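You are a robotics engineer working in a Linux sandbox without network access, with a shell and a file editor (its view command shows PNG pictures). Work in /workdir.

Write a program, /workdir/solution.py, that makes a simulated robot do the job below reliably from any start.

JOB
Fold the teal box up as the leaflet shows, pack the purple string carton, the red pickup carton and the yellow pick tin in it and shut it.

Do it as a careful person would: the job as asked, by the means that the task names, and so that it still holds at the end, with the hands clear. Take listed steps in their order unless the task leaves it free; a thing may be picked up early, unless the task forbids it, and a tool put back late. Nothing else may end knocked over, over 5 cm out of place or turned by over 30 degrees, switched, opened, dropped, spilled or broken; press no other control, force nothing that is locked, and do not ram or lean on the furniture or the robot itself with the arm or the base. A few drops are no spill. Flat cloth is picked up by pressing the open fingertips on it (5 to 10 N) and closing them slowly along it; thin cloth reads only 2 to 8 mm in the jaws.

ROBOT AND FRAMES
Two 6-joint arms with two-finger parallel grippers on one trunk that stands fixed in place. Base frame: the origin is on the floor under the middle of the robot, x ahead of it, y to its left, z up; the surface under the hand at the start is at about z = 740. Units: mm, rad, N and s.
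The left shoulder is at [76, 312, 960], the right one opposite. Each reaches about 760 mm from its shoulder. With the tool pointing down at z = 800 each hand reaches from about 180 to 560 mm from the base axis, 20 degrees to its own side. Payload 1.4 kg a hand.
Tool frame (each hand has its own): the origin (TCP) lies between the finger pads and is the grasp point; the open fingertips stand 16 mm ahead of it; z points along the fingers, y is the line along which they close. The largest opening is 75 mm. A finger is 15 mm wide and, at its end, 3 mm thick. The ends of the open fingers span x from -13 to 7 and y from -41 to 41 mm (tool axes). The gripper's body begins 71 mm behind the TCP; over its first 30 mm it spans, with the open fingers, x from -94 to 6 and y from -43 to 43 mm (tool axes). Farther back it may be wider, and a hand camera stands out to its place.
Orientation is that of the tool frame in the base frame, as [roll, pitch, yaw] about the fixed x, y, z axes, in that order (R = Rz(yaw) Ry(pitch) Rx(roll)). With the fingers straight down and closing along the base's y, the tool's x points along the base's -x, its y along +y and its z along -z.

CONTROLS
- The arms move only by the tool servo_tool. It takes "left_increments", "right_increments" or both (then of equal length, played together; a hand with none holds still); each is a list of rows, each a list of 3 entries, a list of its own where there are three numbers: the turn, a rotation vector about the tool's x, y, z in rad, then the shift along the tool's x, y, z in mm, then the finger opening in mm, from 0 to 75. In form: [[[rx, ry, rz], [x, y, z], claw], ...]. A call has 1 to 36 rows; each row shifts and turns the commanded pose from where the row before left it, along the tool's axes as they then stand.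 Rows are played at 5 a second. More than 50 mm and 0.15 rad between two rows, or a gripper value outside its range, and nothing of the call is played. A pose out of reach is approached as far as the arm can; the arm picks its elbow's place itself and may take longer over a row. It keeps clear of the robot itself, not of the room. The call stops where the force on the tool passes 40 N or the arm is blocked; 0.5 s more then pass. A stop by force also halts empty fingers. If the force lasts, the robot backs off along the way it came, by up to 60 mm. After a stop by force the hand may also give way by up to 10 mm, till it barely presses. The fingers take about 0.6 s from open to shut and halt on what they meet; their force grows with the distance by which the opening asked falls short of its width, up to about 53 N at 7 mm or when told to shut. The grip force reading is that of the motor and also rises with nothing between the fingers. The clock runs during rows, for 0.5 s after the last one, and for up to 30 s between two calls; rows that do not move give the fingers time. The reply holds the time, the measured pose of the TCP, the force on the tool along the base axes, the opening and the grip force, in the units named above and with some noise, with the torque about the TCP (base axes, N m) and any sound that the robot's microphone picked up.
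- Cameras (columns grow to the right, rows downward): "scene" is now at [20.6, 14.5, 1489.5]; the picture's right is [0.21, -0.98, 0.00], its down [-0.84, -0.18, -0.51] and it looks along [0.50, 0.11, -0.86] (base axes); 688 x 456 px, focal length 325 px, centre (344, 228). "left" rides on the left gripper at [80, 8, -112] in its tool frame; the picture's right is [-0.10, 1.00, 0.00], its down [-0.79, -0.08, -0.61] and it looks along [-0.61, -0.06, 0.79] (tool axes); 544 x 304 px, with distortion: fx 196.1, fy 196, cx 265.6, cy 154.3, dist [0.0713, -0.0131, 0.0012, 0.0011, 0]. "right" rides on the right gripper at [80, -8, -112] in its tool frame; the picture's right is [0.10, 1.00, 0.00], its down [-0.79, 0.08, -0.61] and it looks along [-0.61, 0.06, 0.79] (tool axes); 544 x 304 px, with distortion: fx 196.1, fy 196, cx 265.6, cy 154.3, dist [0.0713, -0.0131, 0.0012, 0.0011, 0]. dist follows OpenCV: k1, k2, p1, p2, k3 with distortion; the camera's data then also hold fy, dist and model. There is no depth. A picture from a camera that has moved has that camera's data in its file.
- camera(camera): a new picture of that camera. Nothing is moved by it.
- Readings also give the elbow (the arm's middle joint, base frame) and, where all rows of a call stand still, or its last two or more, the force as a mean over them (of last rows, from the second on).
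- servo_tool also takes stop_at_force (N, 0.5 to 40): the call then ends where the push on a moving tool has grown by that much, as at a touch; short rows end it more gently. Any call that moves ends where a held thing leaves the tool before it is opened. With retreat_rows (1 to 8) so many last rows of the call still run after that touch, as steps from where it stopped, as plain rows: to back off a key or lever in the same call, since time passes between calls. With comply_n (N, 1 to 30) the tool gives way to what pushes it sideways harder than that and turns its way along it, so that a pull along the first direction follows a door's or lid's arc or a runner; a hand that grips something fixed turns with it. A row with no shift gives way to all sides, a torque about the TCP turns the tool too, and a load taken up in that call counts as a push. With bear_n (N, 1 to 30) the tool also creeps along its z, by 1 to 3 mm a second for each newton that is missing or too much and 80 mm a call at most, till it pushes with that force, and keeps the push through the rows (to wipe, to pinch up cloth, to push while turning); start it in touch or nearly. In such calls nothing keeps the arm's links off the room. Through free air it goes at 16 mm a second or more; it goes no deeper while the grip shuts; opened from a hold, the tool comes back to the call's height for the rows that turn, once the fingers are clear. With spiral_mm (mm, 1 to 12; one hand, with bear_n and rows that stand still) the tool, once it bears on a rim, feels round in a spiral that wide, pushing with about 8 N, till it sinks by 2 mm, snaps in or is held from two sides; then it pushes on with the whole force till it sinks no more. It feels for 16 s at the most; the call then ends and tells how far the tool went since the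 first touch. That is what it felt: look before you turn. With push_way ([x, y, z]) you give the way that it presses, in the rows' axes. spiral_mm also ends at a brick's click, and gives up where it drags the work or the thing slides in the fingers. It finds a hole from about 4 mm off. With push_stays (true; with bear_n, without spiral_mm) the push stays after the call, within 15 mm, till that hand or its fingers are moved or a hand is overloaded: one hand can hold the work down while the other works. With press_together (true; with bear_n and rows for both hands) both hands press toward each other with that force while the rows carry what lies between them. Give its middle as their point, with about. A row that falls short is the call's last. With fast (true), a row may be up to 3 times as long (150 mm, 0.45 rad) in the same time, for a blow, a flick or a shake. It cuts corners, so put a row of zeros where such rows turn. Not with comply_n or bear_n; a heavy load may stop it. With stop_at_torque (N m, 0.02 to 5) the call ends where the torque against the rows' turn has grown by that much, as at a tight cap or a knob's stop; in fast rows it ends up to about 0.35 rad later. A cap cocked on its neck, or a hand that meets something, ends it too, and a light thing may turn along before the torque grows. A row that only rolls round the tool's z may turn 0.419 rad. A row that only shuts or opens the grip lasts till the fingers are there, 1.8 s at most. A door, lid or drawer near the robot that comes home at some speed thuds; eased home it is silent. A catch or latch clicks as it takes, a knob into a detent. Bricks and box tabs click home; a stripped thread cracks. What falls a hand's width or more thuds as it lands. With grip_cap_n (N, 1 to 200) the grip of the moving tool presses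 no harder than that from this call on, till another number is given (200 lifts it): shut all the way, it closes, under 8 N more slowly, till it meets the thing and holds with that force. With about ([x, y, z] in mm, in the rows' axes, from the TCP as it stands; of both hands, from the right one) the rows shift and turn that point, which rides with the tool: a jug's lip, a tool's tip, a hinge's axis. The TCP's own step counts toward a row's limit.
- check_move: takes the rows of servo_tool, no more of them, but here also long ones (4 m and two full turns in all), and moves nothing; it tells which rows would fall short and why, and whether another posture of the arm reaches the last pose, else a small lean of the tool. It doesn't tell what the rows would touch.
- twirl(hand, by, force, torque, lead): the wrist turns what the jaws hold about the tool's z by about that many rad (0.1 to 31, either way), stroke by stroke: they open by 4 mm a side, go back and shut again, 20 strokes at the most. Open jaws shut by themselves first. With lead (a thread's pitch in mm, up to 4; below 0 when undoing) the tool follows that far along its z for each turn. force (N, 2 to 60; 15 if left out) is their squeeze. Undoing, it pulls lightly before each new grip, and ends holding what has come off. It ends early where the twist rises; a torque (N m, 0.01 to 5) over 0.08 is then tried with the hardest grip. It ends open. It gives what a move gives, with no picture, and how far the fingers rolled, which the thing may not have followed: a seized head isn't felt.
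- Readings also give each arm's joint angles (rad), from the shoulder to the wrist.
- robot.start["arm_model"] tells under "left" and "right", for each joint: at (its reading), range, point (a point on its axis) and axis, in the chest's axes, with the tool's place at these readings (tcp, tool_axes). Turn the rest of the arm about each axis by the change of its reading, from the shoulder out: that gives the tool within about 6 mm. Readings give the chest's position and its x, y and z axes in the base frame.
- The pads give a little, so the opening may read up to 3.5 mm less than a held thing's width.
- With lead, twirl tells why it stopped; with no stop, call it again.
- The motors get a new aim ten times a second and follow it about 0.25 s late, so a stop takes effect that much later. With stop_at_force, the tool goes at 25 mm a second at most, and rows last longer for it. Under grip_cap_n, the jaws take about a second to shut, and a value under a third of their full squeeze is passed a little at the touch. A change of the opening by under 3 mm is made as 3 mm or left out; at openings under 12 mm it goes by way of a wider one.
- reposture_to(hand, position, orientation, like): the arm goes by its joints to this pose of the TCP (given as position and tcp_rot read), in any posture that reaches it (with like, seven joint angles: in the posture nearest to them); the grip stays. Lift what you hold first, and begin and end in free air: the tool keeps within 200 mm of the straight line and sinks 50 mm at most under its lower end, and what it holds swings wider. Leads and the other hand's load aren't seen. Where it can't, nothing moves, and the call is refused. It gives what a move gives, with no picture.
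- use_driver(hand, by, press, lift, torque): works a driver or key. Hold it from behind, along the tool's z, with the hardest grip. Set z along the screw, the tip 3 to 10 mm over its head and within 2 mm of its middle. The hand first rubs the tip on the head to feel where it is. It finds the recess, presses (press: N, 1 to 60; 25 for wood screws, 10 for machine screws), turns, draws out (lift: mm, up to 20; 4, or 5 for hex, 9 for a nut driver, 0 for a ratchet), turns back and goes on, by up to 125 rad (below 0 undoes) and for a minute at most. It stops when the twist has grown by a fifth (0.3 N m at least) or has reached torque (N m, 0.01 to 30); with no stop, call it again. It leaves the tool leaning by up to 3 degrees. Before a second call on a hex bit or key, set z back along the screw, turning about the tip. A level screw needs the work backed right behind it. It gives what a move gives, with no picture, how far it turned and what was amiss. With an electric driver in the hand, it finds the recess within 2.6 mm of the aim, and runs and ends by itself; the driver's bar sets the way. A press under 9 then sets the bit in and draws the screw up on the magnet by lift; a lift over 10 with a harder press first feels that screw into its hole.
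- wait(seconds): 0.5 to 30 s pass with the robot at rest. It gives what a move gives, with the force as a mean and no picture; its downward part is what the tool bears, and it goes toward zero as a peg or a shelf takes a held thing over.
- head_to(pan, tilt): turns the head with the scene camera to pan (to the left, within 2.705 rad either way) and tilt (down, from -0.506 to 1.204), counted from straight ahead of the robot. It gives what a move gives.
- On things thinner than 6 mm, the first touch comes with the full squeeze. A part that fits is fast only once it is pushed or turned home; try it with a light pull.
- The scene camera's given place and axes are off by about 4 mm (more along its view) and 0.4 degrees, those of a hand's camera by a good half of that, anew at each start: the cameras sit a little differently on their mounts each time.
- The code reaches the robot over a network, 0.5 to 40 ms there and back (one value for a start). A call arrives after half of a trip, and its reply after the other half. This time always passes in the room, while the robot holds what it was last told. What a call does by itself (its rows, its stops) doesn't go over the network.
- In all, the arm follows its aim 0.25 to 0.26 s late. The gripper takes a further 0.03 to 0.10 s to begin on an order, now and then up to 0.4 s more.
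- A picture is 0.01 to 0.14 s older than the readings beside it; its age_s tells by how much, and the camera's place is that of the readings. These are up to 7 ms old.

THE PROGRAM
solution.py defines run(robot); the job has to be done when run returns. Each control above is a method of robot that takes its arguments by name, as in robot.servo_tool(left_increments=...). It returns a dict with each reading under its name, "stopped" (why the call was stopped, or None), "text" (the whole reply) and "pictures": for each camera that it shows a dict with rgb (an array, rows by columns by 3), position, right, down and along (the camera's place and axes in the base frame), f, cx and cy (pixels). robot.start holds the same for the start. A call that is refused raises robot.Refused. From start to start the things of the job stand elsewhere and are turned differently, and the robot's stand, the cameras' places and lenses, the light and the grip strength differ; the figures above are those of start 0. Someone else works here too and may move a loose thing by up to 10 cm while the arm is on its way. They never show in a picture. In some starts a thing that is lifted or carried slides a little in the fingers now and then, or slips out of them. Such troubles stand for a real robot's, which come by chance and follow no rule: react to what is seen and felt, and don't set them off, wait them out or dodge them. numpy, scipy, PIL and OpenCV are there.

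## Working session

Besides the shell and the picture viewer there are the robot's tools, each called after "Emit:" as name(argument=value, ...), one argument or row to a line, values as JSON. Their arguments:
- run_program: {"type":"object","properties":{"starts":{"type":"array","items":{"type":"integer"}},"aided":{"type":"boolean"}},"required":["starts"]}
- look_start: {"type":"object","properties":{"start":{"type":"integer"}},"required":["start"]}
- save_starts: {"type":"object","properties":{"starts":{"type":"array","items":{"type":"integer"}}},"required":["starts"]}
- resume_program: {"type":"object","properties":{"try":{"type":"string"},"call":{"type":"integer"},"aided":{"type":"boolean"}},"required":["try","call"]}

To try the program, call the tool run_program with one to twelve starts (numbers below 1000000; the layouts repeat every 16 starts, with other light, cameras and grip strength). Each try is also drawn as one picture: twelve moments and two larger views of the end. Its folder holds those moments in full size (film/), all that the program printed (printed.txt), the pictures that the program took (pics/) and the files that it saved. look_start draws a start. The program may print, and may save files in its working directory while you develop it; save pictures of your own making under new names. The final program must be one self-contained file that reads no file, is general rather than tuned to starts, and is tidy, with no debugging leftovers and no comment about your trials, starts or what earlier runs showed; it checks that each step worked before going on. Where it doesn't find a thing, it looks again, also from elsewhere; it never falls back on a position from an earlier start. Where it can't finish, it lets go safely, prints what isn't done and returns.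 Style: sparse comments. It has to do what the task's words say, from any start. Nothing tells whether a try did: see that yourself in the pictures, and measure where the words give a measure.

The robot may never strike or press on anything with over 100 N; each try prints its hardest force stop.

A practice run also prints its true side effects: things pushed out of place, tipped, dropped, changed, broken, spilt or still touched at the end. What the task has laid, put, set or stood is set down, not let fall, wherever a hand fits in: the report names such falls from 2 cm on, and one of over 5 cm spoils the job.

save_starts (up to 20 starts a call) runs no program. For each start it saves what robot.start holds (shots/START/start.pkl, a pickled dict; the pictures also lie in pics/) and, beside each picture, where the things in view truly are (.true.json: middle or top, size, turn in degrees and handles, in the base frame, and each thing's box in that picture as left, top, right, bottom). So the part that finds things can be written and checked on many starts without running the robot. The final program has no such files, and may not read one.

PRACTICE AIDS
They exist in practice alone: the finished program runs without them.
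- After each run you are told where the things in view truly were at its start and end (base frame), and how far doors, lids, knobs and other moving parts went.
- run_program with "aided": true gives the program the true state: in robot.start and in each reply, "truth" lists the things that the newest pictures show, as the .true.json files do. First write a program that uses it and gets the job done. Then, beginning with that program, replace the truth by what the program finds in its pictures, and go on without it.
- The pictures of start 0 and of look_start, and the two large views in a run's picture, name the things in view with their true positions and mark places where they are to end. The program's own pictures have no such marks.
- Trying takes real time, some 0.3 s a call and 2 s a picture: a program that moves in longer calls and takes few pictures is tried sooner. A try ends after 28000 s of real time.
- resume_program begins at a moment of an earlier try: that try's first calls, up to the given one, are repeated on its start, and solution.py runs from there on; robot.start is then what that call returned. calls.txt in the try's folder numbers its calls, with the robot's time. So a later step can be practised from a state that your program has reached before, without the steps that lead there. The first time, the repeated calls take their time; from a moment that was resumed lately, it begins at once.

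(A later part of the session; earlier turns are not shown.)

Emit:
run_program(
  starts=[3,4,45,52,54,64,65,66,70,71],
  aided=true,
)

```text
start 3: the program ran to its end; ended at 909 s after 344 calls; force stops 0; side effects: none; picture: runs/085_start3/film.png
truly, at the start (base frame, mm): teal box middle [361.0, -186.0, 741.0], turned 174.0 degrees; purple string carton middle [429.0, 146.0, 750.0], turned 104.0 degrees; teal box inside top [361.0, -188.0, 743.0], turned 174.0 degrees; red pickup carton middle [255.0, 42.0, 753.0], turned 66.0 degrees; yellow pick tin middle [274.0, 173.0, 749.0], turned 62.0 degrees; teal box right side middle [234.0, -173.0, 741.0], turned to 0.0 degrees (shut 90.0, open 0.0); teal box front wall middle [373.0, -68.0, 741.0], turned to -0.0 degrees (shut 90.0, open 0.0); teal box right front ear middle [246.0, -56.0, 741.0], turned to -0.0 degrees (shut 90.0, open 0.0); teal box wall top middle [377.0, -39.0, 741.0], turned to -0.0 degrees (shut 90.0, open 0.0); teal box inner wall middle [380.0, -9.0, 741.0], turned to -0.0 degrees (shut 90.0, open 0.0); teal box back wall middle [349.0, -304.0, 741.0], turned to -0.0 degrees (shut 90.0, open 0.0); teal box right back ear middle [222.0, -290.0, 741.0], turned to 0.0 degrees (shut 90.0, open 0.0); teal box left side middle [489.0, -199.0, 741.0], turned to 0.0 degrees (shut 90.0, open 0.0); teal box left front ear middle [501.0, -82.0, 741.0], turned to -0.0 degrees (shut 90.0, open 0.0); teal box left back ear middle [476.0, -316.0, 741.0], turned to 0.0 degrees (shut 90.0, open 0.0); teal box lid middle [337.0, -416.0, 741.0], turned to 0.0 degrees (shut 90.0, open 0.0)
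truly, at the end (base frame, mm): purple string carton middle [413.0, -189.0, 753.0], turned 177.0 degrees; yellow pick tin middle [369.0, -113.0, 752.0], turned 176.0 degrees; caddy middle [400.0, 340.0, 756.0], turned -90.0 degrees; teal box right back ear middle [345.0, -222.0, 768.0], turned to 89.5 degrees (shut 90.0, open 0.0); teal box back wall middle [417.0, -231.0, 768.0], turned to 87.8 degrees (shut 90.0, open 0.0); teal box left back ear middle [489.0, -231.0, 768.0], turned to 89.5 degrees (shut 90.0, open 0.0)
truly, parts that move: teal box right side turns from 90 (shut) to 0 (open) degrees: 0 at the start, -5.5 to 147.7 on the way, 89.8 at the end; teal box front wall turns from 90 (shut) to 0 (open) degrees: -0 at the start, -0.5 to 90.6 on the way, 89.5 at the end; teal box right front ear turns from 90 (shut) to 0 (open) degrees: -0 at the start, -27.8 to 149.5 on the way, 89.6 at the end; teal box wall top turns from 90 (shut) to 0 (open) degrees: -0 at the start, -0 to 97.5 on the way, 85.9 at the end; teal box inner wall turns from 90 (shut) to 0 (open) degrees: -0 at the start, -0 to 109.4 on the way, 93.4 at the end; teal box back wall turns from 90 (shut) to 0 (open) degrees: -0 at the start, -1.9 to 90.5 on the way, 87.8 at the end; teal box right back ear turns from 90 (shut) to 0 (open) degrees: 0 at the start, -27.8 to 149.1 on the way, 89.5 at the end; teal box left side turns from 90 (shut) to 0 (open) degrees: 0 at the start, 0 to 149.8 on the way, 89.9 at the end

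start 4: the program ran to its end; ended at 1412 s after 552 calls; force stops 0; side effects: od picks was dropped, not set down; yellow pick tin was let fall 5 cm into its place; picture: runs/085_start4/film.png
truly, at the start (base frame, mm): teal box middle [490.0, -215.0, 741.0], turned 159.0 degrees; purple string carton middle [501.0, 70.0, 750.0], turned 39.0 degrees; teal box inside top [490.0, -217.0, 743.0], turned 159.0 degrees; red pickup carton middle [354.0, 7.0, 753.0], turned -75.0 degrees; yellow pick tin middle [645.0, 39.0, 749.0], turned 64.0 degrees; teal box right side middle [371.0, -169.0, 741.0], turned to 0.0 degrees (shut 90.0, open 0.0); teal box right back ear middle [328.0, -278.0, 741.0], turned to 0.0 degrees (shut 90.0, open 0.0); teal box right front ear middle [413.0, -59.0, 741.0], turned to -0.0 degrees (shut 90.0, open 0.0); teal box back wall middle [447.0, -325.0, 741.0], turned to -0.0 degrees (shut 90.0, open 0.0); teal box right lid wing middle [295.0, -391.0, 741.0], turned to 0.0 degrees (shut 90.0, open 0.0); teal box front wall middle [533.0, -105.0, 741.0], turned to -0.0 degrees (shut 90.0, open 0.0); teal box wall top middle [544.0, -77.0, 741.0], turned to -0.0 degrees (shut 90.0, open 0.0); teal box lid middle [406.0, -431.0, 741.0], turned to 0.0 degrees (shut 90.0, open 0.0); teal box inner wall middle [555.0, -50.0, 741.0], turned to -0.0 degrees (shut 90.0, open 0.0); teal box left side middle [610.0, -262.0, 741.0], turned to 0.0 degrees (shut 90.0, open 0.0); teal box left back ear middle [567.0, -371.0, 741.0], turned to 0.0 degrees (shut 90.0, open 0.0)
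truly, at the end (base frame, mm): yellow pick tin middle [385.0, -91.0, 752.0], turned -1.0 degrees; caddy middle [500.0, 290.0, 756.0], turned -90.0 degrees
truly, parts that move: teal box right side turns from 90 (shut) to 0 (open) degrees: 0 at the start, -5.5 to 148.2 on the way, 89.7 at the end; teal box right back ear turns from 90 (shut) to 0 (open) degrees: 0 at the start, -28.4 to 149.1 on the way, 89.6 at the end; teal box right front ear turns from 90 (shut) to 0 (open) degrees: -0 at the start, -28 to 148.9 on the way, 89.6 at the end; teal box back wall turns from 90 (shut) to 0 (open) degrees: -0 at the start, -1.3 to 90.5 on the way, 90 at the end; teal box right lid wing turns from 90 (shut) to 0 (open) degrees: 0 at the start, 0 to 151.7 on the way, 89.9 at the end; teal box front wall turns from 90 (shut) to 0 (open) degrees: -0 at the start, -2 to 90.6 on the way, 89.5 at the end; teal box wall top turns from 90 (shut) to 0 (open) degrees: -0 at the start, -0 to 98 on the way, 88.7 at the end; teal box lid turns from 90 (shut) to 0 (open) degrees: 0 at the start, -1.1 to 91.2 on the way, 91.2 at the end

start 45: the program ran to its end; ended at 1028 s after 418 calls; force stops 0; side effects: none; picture: runs/085_start45/film.png
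truly, at the start (base frame, mm): teal box middle [426.0, -109.0, 741.0], turned 176.0 degrees; purple string carton middle [493.0, 240.0, 750.0], turned 107.0 degrees; teal box inside top [426.0, -111.0, 743.0], turned 176.0 degrees; red pickup carton middle [368.0, 161.0, 753.0], turned 169.0 degrees; yellow pick tin middle [606.0, 185.0, 749.0], turned 130.0 degrees; teal box right side middle [298.0, -100.0, 741.0], turned to 0.0 degrees (shut 90.0, open 0.0); teal box right front ear middle [307.0, 17.0, 741.0], turned to -0.0 degrees (shut 90.0, open 0.0); teal box right back ear middle [291.0, -218.0, 741.0], turned to 0.0 degrees (shut 90.0, open 0.0); teal box inner wall middle [439.0, 68.0, 741.0], turned to -0.0 degrees (shut 90.0, open 0.0); teal box front wall middle [435.0, 9.0, 741.0], turned to -0.0 degrees (shut 90.0, open 0.0); teal box wall top middle [437.0, 39.0, 741.0], turned to -0.0 degrees (shut 90.0, open 0.0); teal box back wall middle [418.0, -227.0, 741.0], turned to -0.0 degrees (shut 90.0, open 0.0); teal box left side middle [554.0, -118.0, 741.0], turned to 0.0 degrees (shut 90.0, open 0.0); teal box right lid wing middle [293.0, -335.0, 741.0], turned to 0.0 degrees (shut 90.0, open 0.0); teal box left front ear middle [562.0, -1.0, 741.0], turned to -0.0 degrees (shut 90.0, open 0.0); teal box lid middle [410.0, -340.0, 741.0], turned to 0.0 degrees (shut 90.0, open 0.0)
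truly, at the end (base frame, mm): purple string carton middle [422.0, -163.0, 753.0], turned 176.0 degrees; yellow pick tin middle [382.0, -88.0, 752.0], turned 177.0 degrees; caddy middle [450.0, 440.0, 756.0], turned -90.0 degrees; teal box back wall middle [424.0, -205.0, 768.0], turned to 88.7 degrees (shut 90.0, open 0.0)
truly, parts that move: teal box right side turns from 90 (shut) to 0 (open) degrees: 0 at the start, -6.7 to 147.2 on the way, 89.3 at the end; teal box right front ear turns from 90 (shut) to 0 (open) degrees: -0 at the start, -26.8 to 148.3 on the way, 89.6 at the end; teal box right back ear turns from 90 (shut) to 0 (open) degrees: 0 at the start, -27.1 to 149.6 on the way, 89.6 at the end; teal box inner wall turns from 90 (shut) to 0 (open) degrees: -0 at the start, -0 to 110.8 on the way, 95.4 at the end; teal box front wall turns from 90 (shut) to 0 (open) degrees: -0 at the start, -2.2 to 90.6 on the way, 89.5 at the end; teal box wall top turns from 90 (shut) to 0 (open) degrees: -0 at the start, -0 to 97.8 on the way, 83.8 at the end; teal box back wall turns from 90 (shut) to 0 (open) degrees: -0 at the start, -2.9 to 90.5 on the way, 88.7 at the end; teal box left side turns from 90 (shut) to 0 (open) degrees: 0 at the start, -0.1 to 149.9 on the way, 89.3 at the end

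start 52: the program ran to its end; ended at 981 s after 378 calls; force stops 0; side effects: none; picture: runs/085_start52/film.png
truly, at the start (base frame, mm): teal box middle [490.0, -215.0, 741.0], turned 159.0 degrees; purple string carton middle [501.0, 70.0, 750.0], turned 39.0 degrees; teal box inside top [490.0, -217.0, 743.0], turned 159.0 degrees; red pickup carton middle [354.0, 7.0, 753.0], turned -75.0 degrees; yellow pick tin middle [645.0, 39.0, 749.0], turned 64.0 degrees; teal box right side middle [371.0, -169.0, 741.0], turned to 0.0 degrees (shut 90.0, open 0.0); teal box right back ear middle [328.0, -278.0, 741.0], turned to 0.0 degrees (shut 90.0, open 0.0); teal box right front ear middle [413.0, -59.0, 741.0], turned to -0.0 degrees (shut 90.0, open 0.0); teal box back wall middle [447.0, -325.0, 741.0], turned to -0.0 degrees (shut 90.0, open 0.0); teal box right lid wing middle [295.0, -391.0, 741.0], turned to 0.0 degrees (shut 90.0, open 0.0); teal box front wall middle [533.0, -105.0, 741.0], turned to -0.0 degrees (shut 90.0, open 0.0); teal box lid middle [406.0, -431.0, 741.0], turned to 0.0 degrees (shut 90.0, open 0.0); teal box wall top middle [544.0, -77.0, 741.0], turned to -0.0 degrees (shut 90.0, open 0.0); teal box inner wall middle [555.0, -50.0, 741.0], turned to -0.0 degrees (shut 90.0, open 0.0); teal box left side middle [610.0, -262.0, 741.0], turned to 0.0 degrees (shut 90.0, open 0.0); teal box left back ear middle [567.0, -371.0, 741.0], turned to 0.0 degrees (shut 90.0, open 0.0)
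truly, at the end (base frame, mm): yellow pick tin middle [375.0, -102.0, 752.0], turned 86.0 degrees; teal box back wall middle [416.0, -221.0, 768.0], turned to 87.6 degrees (shut 90.0, open 0.0); caddy middle [500.0, 290.0, 756.0], turned -90.0 degrees
truly, parts that move: teal box right side turns from 90 (shut) to 0 (open) degrees: 0 at the start, -4 to 148.4 on the way, 89.6 at the end; teal box right back ear turns from 90 (shut) to 0 (open) degrees: 0 at the start, -30 to 149.1 on the way, 89.5 at the end; teal box right front ear turns from 90 (shut) to 0 (open) degrees: -0 at the start, -29.6 to 149.1 on the way, 89.6 at the end; teal box back wall turns from 90 (shut) to 0 (open) degrees: -0 at the start, -2 to 90.5 on the way, 87.6 at the end; teal box right lid wing turns from 90 (shut) to 0 (open) degrees: 0 at the start, 0 to 152.2 on the way, 90.3 at the end; teal box front wall turns from 90 (shut) to 0 (open) degrees: -0 at the start, -1.9 to 90.6 on the way, 89.5 at the end; teal box lid turns from 90 (shut) to 0 (open) degrees: 0 at the start, -1.2 to 93 on the way, 93 at the end; teal box wall top turns from 90 (shut) to 0 (open) degrees: -0 at the start, -0 to 97.9 on the way, 89.4 at the end

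start 54: the program ran to its end; ended at 1134 s after 431 calls; force stops 2, the hardest at 61 N; side effects: none; picture: runs/085_start54/film.png
truly, at the start (base frame, mm): teal box middle [343.0, -217.0, 741.0], turned -172.0 degrees; purple string carton middle [590.0, 100.0, 750.0], turned -137.0 degrees; teal box inside top [343.0, -219.0, 743.0], turned -172.0 degrees; red pickup carton middle [430.0, 142.0, 753.0], turned 91.0 degrees; yellow pick tin middle [475.0, 29.0, 749.0], turned 32.0 degrees; teal box front wall middle [327.0, -100.0, 741.0], turned to -0.0 degrees (shut 90.0, open 0.0); teal box left side middle [470.0, -200.0, 741.0], turned to 0.0 degrees (shut 90.0, open 0.0); teal box right side middle [216.0, -234.0, 741.0], turned to 0.0 degrees (shut 90.0, open 0.0); teal box wall top middle [323.0, -70.0, 741.0], turned to -0.0 degrees (shut 90.0, open 0.0); teal box back wall middle [358.0, -335.0, 741.0], turned to -0.0 degrees (shut 90.0, open 0.0); teal box inner wall middle [319.0, -41.0, 741.0], turned to -0.0 degrees (shut 90.0, open 0.0); teal box left front ear middle [454.0, -84.0, 741.0], turned to -0.0 degrees (shut 90.0, open 0.0); teal box right front ear middle [200.0, -118.0, 741.0], turned to -0.0 degrees (shut 90.0, open 0.0); teal box left back ear middle [485.0, -317.0, 741.0], turned to 0.0 degrees (shut 90.0, open 0.0); teal box right back ear middle [231.0, -351.0, 741.0], turned to 0.0 degrees (shut 90.0, open 0.0); teal box lid middle [373.0, -447.0, 741.0], turned to 0.0 degrees (shut 90.0, open 0.0)
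truly, at the end (base frame, mm): teal box middle [411.0, -104.0, 741.0], turned 156.0 degrees; purple string carton middle [385.0, -42.0, 753.0], turned 151.0 degrees; teal box inside top [411.0, -105.0, 743.0], turned 156.0 degrees; red pickup carton middle [430.0, 142.0, 753.0], turned 91.0 degrees; yellow pick tin middle [475.0, 29.0, 749.0], turned 32.0 degrees; teal box wall top middle [447.0, -22.0, 795.0], turned to 87.6 degrees (shut 90.0, open 0.0); teal box inner wall middle [445.0, -26.0, 769.0], turned to 91.6 degrees (shut 90.0, open 0.0); teal box front wall middle [448.0, -19.0, 768.0], turned to 89.5 degrees (shut 90.0, open 0.0); teal box right side middle [318.0, -63.0, 768.0], turned to 89.2 degrees (shut 90.0, open 0.0); teal box right back ear middle [309.0, -157.0, 768.0], turned to 86.7 degrees (shut 90.0, open 0.0); teal box left side middle [505.0, -144.0, 768.0], turned to 89.9 degrees (shut 90.0, open 0.0); teal box back wall middle [364.0, -212.0, 742.0], turned to 0.8 degrees (shut 90.0, open 0.0); teal box left back ear middle [442.0, -215.0, 768.0], turned to 86.3 degrees (shut 90.0, open 0.0); teal box lid flap middle [285.0, -394.0, 803.0], turned to 67.3 degrees (shut 90.0, open 0.0); teal box lid middle [320.0, -313.0, 762.0], turned to 12.2 degrees (shut 90.0, open 0.0); teal box right lid wing middle [231.0, -274.0, 783.0], turned to 90.3 degrees (shut 90.0, open 0.0)
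truly, parts that move: teal box front wall turns from 90 (shut) to 0 (open) degrees: -0 at the start, -2 to 90.6 on the way, 89.5 at the end; teal box left side turns from 90 (shut) to 0 (open) degrees: 0 at the start, 0 to 149.8 on the way, 89.9 at the end; teal box right side turns from 90 (shut) to 0 (open) degrees: 0 at the start, -6.7 to 146.8 on the way, 89.2 at the end; teal box wall top turns from 90 (shut) to 0 (open) degrees: -0 at the start, -0 to 97 on the way, 87.6 at the end; teal box back wall turns from 90 (shut) to 0 (open) degrees: -0 at the start, -1.8 to 90.5 on the way, 0.8 at the end; teal box inner wall turns from 90 (shut) to 0 (open) degrees: -0 at the start, -0 to 110 on the way, 91.6 at the end; teal box left front ear turns from 90 (shut) to 0 (open) degrees: -0 at the start, -35.2 to 150.2 on the way, 89.6 at the end; teal box right front ear turns from 90 (shut) to 0 (open) degrees: -0 at the start, -27.9 to 148.4 on the way, 89.6 at the end
gave up at pack the purple string carton the purple string carton is not in the jaws

start 64: the program ran to its end; ended at 908 s after 356 calls; force stops 0; side effects: none; picture: runs/085_start64/film.png
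truly, at the start (base frame, mm): teal box middle [501.0, -110.0, 741.0], turned 166.0 degrees; purple string carton middle [521.0, 194.0, 750.0], turned 102.0 degrees; teal box inside top [500.0, -112.0, 743.0], turned 166.0 degrees; red pickup carton middle [395.0, 248.0, 753.0], turned 86.0 degrees; yellow pick tin middle [615.0, 166.0, 749.0], turned 29.0 degrees; teal box right side middle [376.0, -79.0, 741.0], turned to 0.0 degrees (shut 90.0, open 0.0); teal box right back ear middle [348.0, -193.0, 741.0], turned to 0.0 degrees (shut 90.0, open 0.0); teal box right front ear middle [405.0, 35.0, 741.0], turned to -0.0 degrees (shut 90.0, open 0.0); teal box back wall middle [472.0, -225.0, 741.0], turned to -0.0 degrees (shut 90.0, open 0.0); teal box right lid wing middle [329.0, -309.0, 741.0], turned to 0.0 degrees (shut 90.0, open 0.0); teal box front wall middle [529.0, 5.0, 741.0], turned to -0.0 degrees (shut 90.0, open 0.0); teal box wall top middle [536.0, 34.0, 741.0], turned to -0.0 degrees (shut 90.0, open 0.0); teal box inner wall middle [543.0, 62.0, 741.0], turned to -0.0 degrees (shut 90.0, open 0.0); teal box lid middle [445.0, -334.0, 741.0], turned to 0.0 degrees (shut 90.0, open 0.0); caddy middle [500.0, 440.0, 756.0], turned -90.0 degrees; teal box left side middle [625.0, -141.0, 741.0], turned to 0.0 degrees (shut 90.0, open 0.0)
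truly, at the end (base frame, mm): yellow pick tin middle [382.0, -92.0, 752.0], turned -6.0 degrees; caddy middle [500.0, 440.0, 756.0], turned -90.0 degrees; teal box back wall middle [424.0, -208.0, 768.0], turned to 87.5 degrees (shut 90.0, open 0.0)
truly, parts that move: teal box right side turns from 90 (shut) to 0 (open) degrees: 0 at the start, -3.9 to 147.4 on the way, 89.9 at the end; teal box right back ear turns from 90 (shut) to 0 (open) degrees: 0 at the start, -27.8 to 149.3 on the way, 89.5 at the end; teal box right front ear turns from 90 (shut) to 0 (open) degrees: -0 at the start, -27.5 to 149 on the way, 89.6 at the end; teal box back wall turns from 90 (shut) to 0 (open) degrees: -0 at the start, -1.9 to 90.5 on the way, 87.5 at the end; teal box right lid wing turns from 90 (shut) to 0 (open) degrees: 0 at the start, 0 to 152 on the way, 90.2 at the end; teal box front wall turns from 90 (shut) to 0 (open) degrees: -0 at the start, -0.7 to 90.6 on the way, 89.5 at the end; teal box wall top turns from 90 (shut) to 0 (open) degrees: -0 at the start, -0 to 97.9 on the way, 86.6 at the end; teal box inner wall turns from 90 (shut) to 0 (open) degrees: -0 at the start, -0 to 112.5 on the way, 92.6 at the end

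start 65: the program ran to its end; ended at 2022 s after 800 calls; force stops 0; side effects: yellow pick tin was let fall 5 cm into its place; picture: runs/085_start65/film.png
truly, at the start (base frame, mm): teal box middle [424.0, -125.0, 741.0], turned -177.0 degrees; purple string carton middle [483.0, 184.0, 750.0], turned -95.0 degrees; teal box inside top [424.0, -127.0, 743.0], turned -177.0 degrees; red pickup carton middle [396.0, 186.0, 753.0], turned -102.0 degrees; yellow pick tin middle [656.0, 148.0, 749.0], turned -2.0 degrees; teal box right side middle [296.0, -132.0, 741.0], turned to -0.0 degrees (shut 90.0, open 0.0); teal box right front ear middle [290.0, -14.0, 741.0], turned to -0.0 degrees (shut 90.0, open 0.0); teal box right back ear middle [302.0, -249.0, 741.0], turned to 0.0 degrees (shut 90.0, open 0.0); teal box front wall middle [418.0, -7.0, 741.0], turned to -0.0 degrees (shut 90.0, open 0.0); teal box wall top middle [416.0, 23.0, 741.0], turned to -0.0 degrees (shut 90.0, open 0.0); teal box back wall middle [430.0, -243.0, 741.0], turned to -0.0 degrees (shut 90.0, open 0.0); teal box inner wall middle [415.0, 52.0, 741.0], turned to -0.0 degrees (shut 90.0, open 0.0); teal box left side middle [552.0, -118.0, 741.0], turned to 0.0 degrees (shut 90.0, open 0.0); teal box right lid wing middle [318.0, -366.0, 741.0], turned to 0.0 degrees (shut 90.0, open 0.0); teal box left front ear middle [546.0, -1.0, 741.0], turned to -0.0 degrees (shut 90.0, open 0.0); teal box lid middle [436.0, -356.0, 741.0], turned to 0.0 degrees (shut 90.0, open 0.0)
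truly, at the end (base frame, mm): teal box middle [345.0, -81.0, 741.0], turned 162.0 degrees; purple string carton middle [337.0, -132.0, 753.0], turned 155.0 degrees; teal box inside top [345.0, -83.0, 743.0], turned 162.0 degrees; red pickup carton middle [388.0, -72.0, 756.0], turned -19.0 degrees; yellow pick tin middle [443.0, 90.0, 749.0], turned -29.0 degrees; teal box lid flap middle [248.0, -384.0, 798.0], turned to 67.6 degrees (shut 90.0, open 0.0); teal box left lid wing middle [367.0, -328.0, 780.0], turned to 90.9 degrees (shut 90.0, open 0.0); teal box lid middle [275.0, -300.0, 759.0], turned to 11.6 degrees (shut 90.0, open 0.0); teal box right lid wing middle [183.0, -269.0, 780.0], turned to 90.2 degrees (shut 90.0, open 0.0); caddy middle [500.0, 440.0, 756.0], turned -90.0 degrees; teal box back wall middle [309.0, -194.0, 741.0], turned to 0.0 degrees (shut 90.0, open 0.0); teal box left back ear middle [387.0, -189.0, 768.0], turned to 86.7 degrees (shut 90.0, open 0.0); teal box right back ear middle [249.0, -144.0, 768.0], turned to 87.2 degrees (shut 90.0, open 0.0)
truly, parts that move: teal box right side turns from 90 (shut) to 0 (open) degrees: -0 at the start, -4.2 to 147.7 on the way, 89.3 at the end; teal box right front ear turns from 90 (shut) to 0 (open) degrees: -0 at the start, -27.8 to 148.8 on the way, 89.6 at the end; teal box right back ear turns from 90 (shut) to 0 (open) degrees: 0 at the start, -27.8 to 149.6 on the way, 87.2 at the end; teal box front wall turns from 90 (shut) to 0 (open) degrees: -0 at the start, -1.5 to 90.6 on the way, 89.5 at the end; teal box wall top turns from 90 (shut) to 0 (open) degrees: -0 at the start, -0 to 98.1 on the way, 90.8 at the end; teal box back wall turns from 90 (shut) to 0 (open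) degrees: -0 at the start, -1.8 to 90.5 on the way, 0 at the end; teal box inner wall turns from 90 (shut) to 0 (open) degrees: -0 at the start, -0 to 109.6 on the way, 88.4 at the end; teal box left side turns from 90 (shut) to 0 (open) degrees: 0 at the start, 0 to 150.2 on the way, 90.1 at the end
gave up at pack the yellow pick tin the yellow pick tin cannot be laid ready

start 66: the program ran to its end; ended at 1242 s after 480 calls; force stops 0; side effects: od picks was dropped, not set down; yellow pick tin was let fall 5 cm into its place; picture: runs/085_start66/film.png
truly, at the start (base frame, mm): teal box middle [418.0, -189.0, 741.0], turned 163.0 degrees; purple string carton middle [600.0, 76.0, 750.0], turned 0.0 degrees; teal box inside top [418.0, -191.0, 743.0], turned 163.0 degrees; red pickup carton middle [455.0, 86.0, 753.0], turned 3.0 degrees; yellow pick tin middle [401.0, 172.0, 749.0], turned -155.0 degrees; teal box right side middle [296.0, -151.0, 741.0], turned to 0.0 degrees (shut 90.0, open 0.0); teal box right back ear middle [261.0, -263.0, 741.0], turned to 0.0 degrees (shut 90.0, open 0.0); teal box back wall middle [383.0, -302.0, 741.0], turned to -0.0 degrees (shut 90.0, open 0.0); teal box right front ear middle [331.0, -39.0, 741.0], turned to -0.0 degrees (shut 90.0, open 0.0); teal box front wall middle [453.0, -76.0, 741.0], turned to -0.0 degrees (shut 90.0, open 0.0); teal box right lid wing middle [236.0, -378.0, 741.0], turned to 0.0 degrees (shut 90.0, open 0.0); teal box lid middle [349.0, -410.0, 741.0], turned to 0.0 degrees (shut 90.0, open 0.0); teal box left side middle [541.0, -227.0, 741.0], turned to 0.0 degrees (shut 90.0, open 0.0); teal box inner wall middle [471.0, -20.0, 741.0], turned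 to -0.0 degrees (shut 90.0, open 0.0); teal box wall top middle [462.0, -48.0, 741.0], turned to -0.0 degrees (shut 90.0, open 0.0); teal box left back ear middle [506.0, -340.0, 741.0], turned to 0.0 degrees (shut 90.0, open 0.0)
truly, at the end (base frame, mm): teal box middle [394.0, -107.0, 741.0], turned 166.0 degrees; purple string carton middle [376.0, -157.0, 753.0], turned -14.0 degrees; teal box inside top [394.0, -108.0, 743.0], turned 166.0 degrees; red pickup carton middle [440.0, -93.0, 756.0], turned -15.0 degrees; yellow pick tin middle [476.0, -52.0, 766.0], turned 165.0 degrees; teal box lid flap middle [315.0, -416.0, 794.0], turned to 67.4 degrees (shut 90.0, open 0.0); teal box right lid wing middle [244.0, -305.0, 778.0], turned to 90.1 degrees (shut 90.0, open 0.0); teal box lid middle [338.0, -329.0, 757.0], turned to 10.3 degrees (shut 90.0, open 0.0); teal box left lid wing middle [431.0, -353.0, 778.0], turned to 91.0 degrees (shut 90.0, open 0.0); caddy middle [450.0, 340.0, 756.0], turned -90.0 degrees; teal box back wall middle [365.0, -221.0, 741.0], turned to 0.0 degrees (shut 90.0, open 0.0); teal box right back ear middle [302.0, -176.0, 768.0], turned to 87.2 degrees (shut 90.0, open 0.0); teal box left back ear middle [442.0, -212.0, 768.0], turned to 86.5 degrees (shut 90.0, open 0.0)
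truly, parts that move: teal box right side turns from 90 (shut) to 0 (open) degrees: 0 at the start, -6.4 to 146.9 on the way, 89.8 at the end; teal box right back ear turns from 90 (shut) to 0 (open) degrees: 0 at the start, -27.9 to 149.4 on the way, 87.2 at the end; teal box back wall turns from 90 (shut) to 0 (open) degrees: -0 at the start, -3.1 to 90.5 on the way, 0 at the end; teal box right front ear turns from 90 (shut) to 0 (open) degrees: -0 at the start, -28 to 148.8 on the way, 89.6 at the end; teal box front wall turns from 90 (shut) to 0 (open) degrees: -0 at the start, -2.2 to 90.6 on the way, 89.5 at the end; teal box right lid wing turns from 90 (shut) to 0 (open) degrees: 0 at the start, 0 to 151.9 on the way, 90.1 at the end; teal box lid turns from 90 (shut) to 0 (open) degrees: 0 at the start, -1.5 to 30.8 on the way, 10.3 at the end; teal box left side turns from 90 (shut) to 0 (open) degrees: 0 at the start, -0.1 to 149.4 on the way, 90 at the end
gave up at pack the yellow pick tin the yellow pick tin is not to be seen

start 70: the program ran to its end; ended at 966 s after 380 calls; force stops 0; side effects: none; picture: runs/085_start70/film.png
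truly, at the start (base frame, mm): teal box middle [343.0, -217.0, 741.0], turned -172.0 degrees; purple string carton middle [590.0, 100.0, 750.0], turned -137.0 degrees; teal box inside top [343.0, -219.0, 743.0], turned -172.0 degrees; red pickup carton middle [430.0, 142.0, 753.0], turned 91.0 degrees; yellow pick tin middle [475.0, 29.0, 749.0], turned 32.0 degrees; teal box front wall middle [327.0, -100.0, 741.0], turned to -0.0 degrees (shut 90.0, open 0.0); teal box wall top middle [323.0, -70.0, 741.0], turned to -0.0 degrees (shut 90.0, open 0.0); teal box left side middle [470.0, -200.0, 741.0], turned to 0.0 degrees (shut 90.0, open 0.0); teal box left front ear middle [454.0, -84.0, 741.0], turned to -0.0 degrees (shut 90.0, open 0.0); teal box inner wall middle [319.0, -41.0, 741.0], turned to -0.0 degrees (shut 90.0, open 0.0); teal box right side middle [216.0, -234.0, 741.0], turned to 0.0 degrees (shut 90.0, open 0.0); teal box back wall middle [358.0, -335.0, 741.0], turned to -0.0 degrees (shut 90.0, open 0.0); teal box right front ear middle [200.0, -118.0, 741.0], turned to -0.0 degrees (shut 90.0, open 0.0); teal box left back ear middle [485.0, -317.0, 741.0], turned to 0.0 degrees (shut 90.0, open 0.0); caddy middle [400.0, 340.0, 756.0], turned -90.0 degrees; teal box right back ear middle [231.0, -351.0, 741.0], turned to 0.0 degrees (shut 90.0, open 0.0)
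truly, at the end (base frame, mm): teal box middle [412.0, -130.0, 741.0], turned 176.0 degrees; red pickup carton middle [449.0, -107.0, 756.0], turned 176.0 degrees; yellow pick tin middle [370.0, -104.0, 752.0], turned -4.0 degrees; caddy middle [400.0, 340.0, 756.0], turned -90.0 degrees; teal box back wall middle [406.0, -222.0, 768.0], turned to 87.4 degrees (shut 90.0, open 0.0); teal box right lid wing middle [315.0, -127.0, 777.0], turned to 90.7 degrees (shut 90.0, open 0.0)
truly, parts that move: teal box front wall turns from 90 (shut) to 0 (open) degrees: -0 at the start, -2.4 to 90.6 on the way, 89.5 at the end; teal box wall top turns from 90 (shut) to 0 (open) degrees: -0 at the start, -0 to 97.4 on the way, 82.7 at the end; teal box left side turns from 90 (shut) to 0 (open) degrees: 0 at the start, 0 to 149.5 on the way, 89.3 at the end; teal box left front ear turns from 90 (shut) to 0 (open) degrees: -0 at the start, -34.1 to 149.4 on the way, 89.6 at the end; teal box inner wall turns from 90 (shut) to 0 (open) degrees: -0 at the start, -0 to 110.7 on the way, 96.5 at the end; teal box right side turns from 90 (shut) to 0 (open) degrees: 0 at the start, -6.4 to 147.9 on the way, 89.3 at the end; teal box back wall turns from 90 (shut) to 0 (open) degrees: -0 at the start, -1.6 to 90.5 on the way, 87.4 at the end; teal box right front ear turns from 90 (shut) to 0 (open) degrees: -0 at the start, -27.8 to 149 on the way, 89.6 at the end

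start 71: the program ran to its end; ended at 1107 s after 433 calls; force stops 0; side effects: od picks was dropped, not set down; yellow pick tin was let fall 8 cm into its place; picture: runs/085_start71/film.png
truly, at the start (base frame, mm): teal box middle [412.0, -72.0, 741.0], turned 179.0 degrees; purple string carton middle [459.0, 192.0, 750.0], turned 60.0 degrees; teal box inside top [412.0, -74.0, 743.0], turned 179.0 degrees; red pickup carton middle [355.0, 230.0, 753.0], turned 75.0 degrees; yellow pick tin middle [587.0, 153.0, 749.0], turned -84.0 degrees; teal box inner wall middle [413.0, 106.0, 741.0], turned to -0.0 degrees (shut 90.0, open 0.0); teal box right side middle [283.0, -71.0, 741.0], turned to 0.0 degrees (shut 90.0, open 0.0); teal box wall top middle [413.0, 76.0, 741.0], turned to -0.0 degrees (shut 90.0, open 0.0); teal box right front ear middle [285.0, 47.0, 741.0], turned to -0.0 degrees (shut 90.0, open 0.0); teal box front wall middle [413.0, 46.0, 741.0], turned to -0.0 degrees (shut 90.0, open 0.0); teal box right back ear middle [283.0, -188.0, 741.0], turned to 0.0 degrees (shut 90.0, open 0.0); teal box back wall middle [411.0, -190.0, 741.0], turned to -0.0 degrees (shut 90.0, open 0.0); teal box left front ear middle [541.0, 44.0, 741.0], turned to -0.0 degrees (shut 90.0, open 0.0); teal box right lid wing middle [292.0, -306.0, 741.0], turned to 0.0 degrees (shut 90.0, open 0.0); caddy middle [450.0, 440.0, 756.0], turned -90.0 degrees; teal box left side middle [540.0, -73.0, 741.0], turned to 0.0 degrees (shut 90.0, open 0.0)
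truly, at the end (base frame, mm): yellow pick tin middle [377.0, -97.0, 752.0], turned 176.0 degrees; caddy middle [450.0, 440.0, 756.0], turned -90.0 degrees
truly, parts that move: teal box inner wall turns from 90 (shut) to 0 (open) degrees: -0 at the start, -0 to 109.5 on the way, 90.1 at the end; teal box right side turns from 90 (shut) to 0 (open) degrees: 0 at the start, -5.8 to 146.9 on the way, 89.5 at the end; teal box wall top turns from 90 (shut) to 0 (open) degrees: -0 at the start, -0 to 97 on the way, 89.1 at the end; teal box right front ear turns from 90 (shut) to 0 (open) degrees: -0 at the start, -27.9 to 148.6 on the way, 89.6 at the end; teal box front wall turns from 90 (shut) to 0 (open) degrees: -0 at the start, -1.2 to 90.6 on the way, 89.5 at the end; teal box right back ear turns from 90 (shut) to 0 (open) degrees: 0 at the start, -27.9 to 149.3 on the way, 89.5 at the end; teal box back wall turns from 90 (shut) to 0 (open) degrees: -0 at the start, -1.9 to 90.5 on the way, 87.6 at the end; teal box left front ear turns from 90 (shut) to 0 (open) degrees: -0 at the start, -36.6 to 150.1 on the way, 89.6 at the end
```

```bash
cd /workdir; for d in runs/085_*; do echo "== $d"; grep -E "SETBACK|GAVE|END|Traceback|Error|DROP|CHECK|EXAMINE|force on" $d/log.txt | sed 's/T\[\[.*//' | cut -c1-150; done | head -150
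```

```text
== runs/085_start3
  SETBACK Setback('injected at 17') ['fold_front_wall', 'bear'] 
  CHECK pur True [ -6.1 -53.5   0.4] T [ -6.5 -55.6  13. ] yaw 181 tilt 0
  CHECK red True [31.4 24.6 -1. ] T [30.9 21.1 16. ] yaw 180 tilt 0
  CHECK yel True [-53.5  22.  177.8] T [-55.4  17.7  12. ] yaw 180 tilt 0
END 26 | call 344 clock 908.5 
== runs/085_start4
  DROP pur [-64.6  57.9 -16.3]
  EXAMINE #73 pur [-57.9  52.1  35. ] yaw -4 tilt 31 pitch -31 T [-57.9  53.1  38. ] yaw -2 tilt 32
  EXAMINE #77 pur [-56.6  50.8  34.8] yaw -3 tilt 31 pitch -31 T [-57.3  51.5  37. ] yaw -1 tilt 32
  EXAMINE #81 pur [-52.   51.   11.9] yaw -179 tilt 0 pitch 0 T [-53.6  52.7  13. ] yaw 1 tilt 0
  EXAMINE #85 pur [-13.9  23.2  11.1] yaw 1 tilt 0 pitch -0 T [-17.5  25.6  13. ] yaw 1 tilt 0
  CHECK pur True [  3.7 -52.   -0.3] T [ -2.2 -48.5  13. ] yaw -1 tilt 0
  EXAMINE #92 red [-85.1 147.3  10.2] yaw -55 tilt 0 pitch -0 T [-88.6 147.6  13. ] yaw -54 tilt 0
  SETBACK Setback('stopped in row 6 (left hand): the held thing left the tool; the commanded pose is now the measured one') ['pack', 'drop', 'lay_read
  EXAMINE #97 red [-79.  148.3  10.1] yaw 122 tilt 0 pitch 0 T [-83.  149.7  13. ] yaw -59 tilt 0
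  CHECK pur True [  4.1 -52.3 179.7] T [ -2.  -48.9  13. ] yaw -1 tilt 0
  SETBACK Setback('stopped in row 5 (left hand): the held thing left the tool; the commanded pose is now the measured one') ['pack', 'pack', 'transfer
  EXAMINE #105 red [-22.2 264.7  10.8] yaw 169 tilt 0 pitch 0 T [-26.5 265.   13. ] yaw -10 tilt 0
  CHECK pur True [  4.1 -52.3 179.7] T [ -2.  -48.9  13. ] yaw -1 tilt 0
  CHECK red True [43.7 30.2 -0.5] T [38.3 30.7 16. ] yaw -0 tilt 0
  DROP yel [-55.8  -6.8 -42.3]
  SETBACK Setback('the yellow pick tin is not to be seen') ['pack', 'pack', 'lay_ready', 'examine', 'examine', 'require'] 
  EXAMINE #120 yel [-65.7  -5.2  10.4] yaw 73 tilt 0 pitch -0 T [-70.2  -5.4  21. ] yaw 73 tilt 26
  CHECK pur True [  4.  -52.1 179.6] T [ -2.1 -48.8  13. ] yaw -1 tilt 0
  CHECK red True [43.7 30.2 -0.4] T [38.2 30.8 16. ] yaw -0 tilt 0
  CHECK yel True [-46.1  25.3 179.3] T [-48.6  25.3  12. ] yaw -0 tilt 0
  SETBACK Setback('the lid stands ajar') ['shut', 'require'] 
END 26 | call 552 clock 1412.2 
== runs/085_start45
  SETBACK Setback('injected at 7') ['fold_front_wall', 'bear'] 
  SETBACK Setback('the left hand has missed the card') ['fold_front_wall', 'check_grip', 'require'] 
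  SETBACK Setback('the left hand has missed the card') ['fold_front_wall', 'check_grip', 'require'] 
  CHECK pur True [ -3.4 -51.8   0.4] T [ -0.2 -47.4  13. ] yaw 180 tilt 0
  SETBACK Setback('the red pickup carton is not where it was') ['pack', 'pack', 'require'] 
  CHECK pur True [ -3.6 -51.9   0.2] T [ -0.3 -47.3  13. ] yaw 180 tilt 0
  CHECK red True [39.2 24.7 -1.5] T [42.4 28.7 16. ] yaw 180 tilt 0
  CHECK yel True [-52.7  20.6  -1.6] T [-44.2  24.1  12. ] yaw 180 tilt 0
END 26 | call 418 clock 1028.2 
== runs/085_start52
  SETBACK Setback('injected at 8') ['fold_front_wall', 'bear'] 
  CHECK pur True [  3.6 -52.    0.4] T [ -3.1 -49.4  13. ] yaw 0 tilt 0
  EXAMINE #75 red [-82.8 152.2   8.5] yaw 126 tilt 0 pitch 0 T [-87.6 151.7  13. ] yaw -55 tilt 0
  CHECK red True [ 44.7  26.2 179.2] T [38.9 27.5 16. ] yaw -1 tilt 0
  CHECK yel True [-48.5  21.7  88.9] T [-52.4  23.6  12. ] yaw 89 tilt 0
END 26 | call 378 clock 980.9 
== runs/085_start54
  EXAMINE #74 pur [103.5 272.5   6.2] yaw 63 tilt 0 pitch -0 T [ 97.3 270.6  10. ] yaw -117 tilt 0
  DROP pur [-46.5  81.9  38.1]
  EXAMINE #81 pur [-33.8  68.3  48.5] yaw 139 tilt 50 pitch 39 T [-39.5  68.5  52. ] yaw 138 tilt 49
      ! ['stopped in row 6 (left hand): the force on the tool passed its limit at 55 N (the readings are from after the stop); the commanded pose is n
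  SETBACK Setback('stopped in row 6 (left hand): the force on the tool passed its limit at 55 N (the readings are from after the stop); the commanded 
  EXAMINE #86 pur [-42.7  65.   46.4] yaw 138 tilt 47 pitch 35 T [-47.8  66.1  50. ] yaw 137 tilt 46
      ! ['stopped in row 6 (left hand): the force on the tool passed its limit at 61 N (the readings are from after the stop); the commanded pose is n
  SETBACK Setback('stopped in row 6 (left hand): the force on the tool passed its limit at 61 N (the readings are from after the stop); the commanded 
  EXAMINE #91 pur [-48.6  57.2  43.1] yaw 135 tilt 41 pitch 31 T [-53.4  57.8  46. ] yaw 135 tilt 40
  SETBACK Setback('the purple string carton is not in the jaws') ['pack', 'pack', 'lay_ready', 'transfer', 'require'] 
  EXAMINE #96 pur [-40.3  55.4  42.3] yaw -37 tilt 41 pitch -28 T [-45.4  56.4  45. ] yaw 143 tilt 40
  CHECK pur False None T [-45.4  56.4  45. ] yaw 143 tilt 40
  EXAMINE #100 pur [-40.5  55.4  42.4] yaw 143 tilt 41 pitch 28 T [-45.4  56.2  45. ] yaw 143 tilt 40
  EXAMINE #104 pur [-40.9  53.8  42.7] yaw 144 tilt 41 pitch 28 T [-46.2  53.8  45. ] yaw 143 tilt 39
  SETBACK Setback('the purple string carton is not in the jaws') ['pack', 'pack', 'lay_ready', 'transfer', 'require'] 
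  EXAMINE #109 pur [-34.6  53.5  40.5] yaw 152 tilt 42 pitch 24 T [-40.6  53.6  43. ] yaw 152 tilt 40
  CHECK pur False None T [-40.6  53.6  43. ] yaw 152 tilt 40
  EXAMINE #113 pur [-35.1  53.5  40.4] yaw 152 tilt 42 pitch 24 T [-40.6  53.6  43. ] yaw 152 tilt 40
  SETBACK Setback('the purple string carton is not in the jaws') ['pack', 'pack', 'lay_ready', 'transfer', 'require'] 
GAVE UP the purple string carton is not in the jaws
== runs/085_start64
  SETBACK Setback('injected at 0') ['fold_front_wall', 'bear'] 
  CHECK pur True [ -4.8 -55.1   1. ] T [ -3.3 -48.8  13. ] yaw 180 tilt 0
  CHECK red True [40.8 21.9 -1.6] T [41.2 26.4 16. ] yaw -1 tilt 0
  CHECK yel True [-51.8  18.8 176.7] T [-47.5  24.4  12. ] yaw -2 tilt 0
END 26 | call 356 clock 908.4 
== runs/085_start65
  DROP pur [-51.6   5.6  43.3]
  EXAMINE #70 pur [-41.2   1.2  10.7] yaw 136 tilt 0 pitch 0 T [-46.6   4.6  13. ] yaw 137 tilt 0
  CHECK pur True [  1.2 -58.2  -0.9] T [ -5.3 -52.8  13. ] yaw 180 tilt 0
  DROP red [-54.6  58.    0.8]
  EXAMINE #80 red [-57.4  50.1  43.8] yaw 123 tilt 45 pitch 44 T [-61.5  52.3  46. ] yaw -57 tilt 44
  CHECK pur True [  1.6 -58.7  -1.8] T [ -5.2 -52.8  13. ] yaw 180 tilt 0
  CHECK red True [ 38.7  22.6 178.6] T [32.2 25.6 16. ] yaw 0 tilt 0
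  DROP yel [-58.2 -38.7 -33. ]
  EXAMINE #91 yel [-59.9 -38.4  10.8] yaw 160 tilt 0 pitch -0 T [-67.9 -38.4  26. ] yaw -24 tilt 25
  SETBACK Setback('a pose was out of reach') ['pack', 'pack', 'lay_ready', 'drag', 'go', 'go', 'play'] 
  EXAMINE #96 yel [-64.3 -42.2  24. ] yaw -1 tilt 31 pitch 31 T [-67.5 -38.7  25. ] yaw -1 tilt 28
  EXAMINE #100 yel [-53.7   2.   22.8] yaw 136 tilt 29 pitch -29 T [-57.7   4.3  22. ] yaw -44 tilt 21
  EXAMINE #104 yel [ -2.4 203.4   8.4] yaw 170 tilt 0 pitch -0 T [ -7.2 206.7   9. ] yaw -10 tilt 0
  EXAMINE #108 yel [ 44.8 313.8   7.4] yaw 5 tilt 0 pitch -0 T [ 40.2 317.3   9. ] yaw 5 tilt 0
  EXAMINE #112 yel [ 15.2 202.1   8.3] yaw 171 tilt 0 pitch -0 T [ 10.3 205.2   9. ] yaw -10 tilt 0
  EXAMINE #116 yel [-40.2 302.2   7.9] yaw -175 tilt 0 pitch 0 T [-44.5 306.    9. ] yaw 4 tilt 0
  EXAMINE #120 yel [ 16.3 199.6   8.3] yaw -9 tilt 0 pitch 0 T [ 11.8 203.4   9. ] yaw -10 tilt 0
  SETBACK Setback('the yellow pick tin cannot be laid ready') ['pack', 'pack', 'lay_ready'] 
  EXAMINE #125 yel [-45.8 296.6   7.3] yaw 5 tilt 0 pitch -0 T [-50.5 300.8   9. ] yaw 4 tilt 0
  EXAMINE #129 yel [ 16.2 201.    8. ] yaw 170 tilt 0 pitch 0 T [ 11.3 204.3   9. ] yaw -11 tilt 0
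  EXAMINE #133 yel [-47.  296.8   6.9] yaw 5 tilt 0 pitch -0 T [-51.2 300.4   9. ] yaw 3 tilt 0
  SETBACK Setback('stopped in row 9 (left hand): the held thing left the tool; the commanded pose is now the measured one') ['pack', 'pack', 'lay_read
  EXAMINE #138 yel [-19.4 206.6   8.2] yaw -2 tilt 0 pitch -0 T [-23.5 210.7   9. ] yaw -3 tilt 180
  CHECK yel False None T [-23.5 210.7   9. ] yaw -3 tilt 180
  EXAMINE #142 yel [-19.5 206.2   8.3] yaw -2 tilt 0 pitch -0 T [-23.4 210.5   9. ] yaw -3 tilt 180
  EXAMINE #146 yel [110.2 187.8   7.3] yaw 171 tilt 0 pitch 0 T [105.5 190.5  12. ] yaw -8 tilt 179
  EXAMINE #150 yel [  2.9 203.4   7.8] yaw 171 tilt 0 pitch 0 T [ -1.4 207.4   9. ] yaw -9 tilt 180
  EXAMINE #154 yel [ 26.6 318.5   7.3] yaw 6 tilt 0 pitch -0 T [ 20.6 322.4  11. ] yaw 6 tilt 179
  EXAMINE #158 yel [ 15.  199.7   7.8] yaw 171 tilt 0 pitch 0 T [ 10.8 203.2   9. ] yaw -10 tilt 180
  SETBACK Setback('stopped in row 9 (left hand): the held thing left the tool; the commanded pose is now the measured one') ['pack', 'pack', 'lay_read
  EXAMINE #163 yel [-62.7 298.2   7.2] yaw 8 tilt 0 pitch -0 T [-67.  302.6   9. ] yaw 9 tilt 180
  CHECK yel False None T [-67.  302.6   9. ] yaw 9 tilt 180
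  EXAMINE #167 yel [-62.5 298.3   7.5] yaw 8 tilt 0 pitch -0 T [-66.8 302.8   9. ] yaw 8 tilt 180
  EXAMINE #171 yel [ 14.5 201.3   8.8] yaw 171 tilt 0 pitch 0 T [ 10.1 205.    9. ] yaw -9 tilt 180
  EXAMINE #175 yel [-48.1 294.1   7.8] yaw -176 tilt 0 pitch 0 T [-53.  298.8   9. ] yaw 5 tilt 180
  EXAMINE #179 yel [ 16.3 192.9   8.9] yaw 170 tilt 0 pitch 0 T [ 12.  196.2   9. ] yaw -10 tilt 180
  EXAMINE #183 yel [-46.3 285.4   9.2] yaw 2 tilt 0 pitch -0 T [-50.6 289.2   9. ] yaw 3 tilt 180
  EXAMINE #187 yel [ 30.  194.1   8.9] yaw 170 tilt 0 pitch 0 T [ 26.1 198.7   9. ] yaw -10 tilt 180
  EXAMINE #191 yel [-39.9 279.    9.3] yaw 1 tilt 0 pitch -0 T [-43.4 283.    9. ] yaw 1 tilt 180
  SETBACK Setback('the yellow pick tin cannot be laid ready') ['pack', 'pack', 'lay_ready'] 
GAVE UP the yellow pick tin cannot be laid ready
== runs/085_start66
  SETBACK Setback('a pose was out of reach') ['lay_out', 'begin', 'go', 'go', 'play'] 
  DROP pur [ 28.6  62.1 -32.6]
  EXAMINE #75 pur [19.  40.2 28.7] yaw 171 tilt 88 pitch 0 T [11.5 41.4 30. ] yaw -10 tilt 90
  SETBACK Setback('the purple string carton is not in the jaws') ['pack', 'pack', 'transfer', 'require'] 
  CHECK pur True [ -4.4 -54.9 180.2] T [-11.2 -52.5  13. ] yaw -0 tilt 0
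  DROP red [-64.1  47.2  39.7]
  EXAMINE #88 red [-58.7  38.6  40.2] yaw 114 tilt 38 pitch 38 T [-62.5  40.6  42. ] yaw -66 tilt 38
  CHECK pur True [ -4.7 -55.4 180.3] T [-11.1 -52.8  13. ] yaw -0 tilt 0
  CHECK red True [42.  23.5 -1.6] T [35.4 24.7 16. ] yaw -0 tilt 0
  DROP yel [60.4 77.2  0.2]
  EXAMINE #99 yel [68.9 52.8 31.9] yaw 6 tilt 54 pitch 4 T [60.8 60.4 26. ] yaw 187 tilt 90
  SETBACK Setback('the yellow pick tin is not to be seen') ['pack', 'pack', 'lay_ready', 'examine', 'examine', 'require'] 
  SETBACK Setback('the yellow pick tin is not to be seen') ['pack', 'pack', 'lay_ready', 'examine', 'examine', 'require'] 
  SETBACK Setback('the yellow pick tin is not to be seen') ['pack', 'pack', 'lay_ready', 'examine', 'examine', 'require'] 
  SETBACK Setback('the yellow pick tin is not to be seen') ['pack', 'pack', 'check_in', 'check_in', 'examine', 'examine', 'require'] 
  SETBACK Setback('the yellow pick tin is not to be seen') ['pack', 'pack', 'check_in', 'check_in', 'examine', 'examine', 'require'] 
GAVE UP the yellow pick tin is not to be seen
== runs/085_start70
  SETBACK Setback('injected at 12') ['fold_front_wall', 'bear'] 
  EXAMINE #77 pur [111.4 268.4   6.5] yaw 64 tilt 0 pitch -0 T [ 97.7 271.5  10. ] yaw -116 tilt 0
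  CHECK pur True [  8.2 -56.1 180.4] T [ -5.8 -50.2  13. ] yaw 181 tilt 0
  CHECK red True [36.8 24.1 -2. ] T [23.6 28.1 16. ] yaw 180 tilt 0
  CHECK yel True [-42.   22.8 180.5] T [-54.8  26.7  12. ] yaw -0 tilt 0
END 26 | call 380 clock 965.6 
== runs/085_start71
  DROP pur [  4.4  90.2 -28.8]
  CHECK pur True [  0.4 -54.  180.1] T [ -6.7 -46.3  13. ] yaw 0 tilt 180
  DROP red [-62.6  72.9 -36.8]
  EXAMINE #79 red [-51.7  45.1  46.7] yaw 4 tilt 88 pitch -37 T [-56.6  49.3  48. ] yaw 5 tilt 90
  EXAMINE #83 red [-90.  210.   21.2] yaw -55 tilt 89 pitch 0 T [-96.3 213.9  23. ] yaw -55 tilt 90
  CHECK pur True [  0.9 -54.  180.3] T [ -6.6 -46.2  13. ] yaw 0 tilt 180
  CHECK red True [ 45.2  24.7 178.9] T [36.7 30.3 16. ] yaw 0 tilt 0
  DROP yel [-58.1  10.5  48.2]
  EXAMINE #94 yel [-48.   13.9   9.5] yaw 112 tilt 0 pitch 0 T [-53.5  20.7  12. ] yaw -69 tilt 0
```

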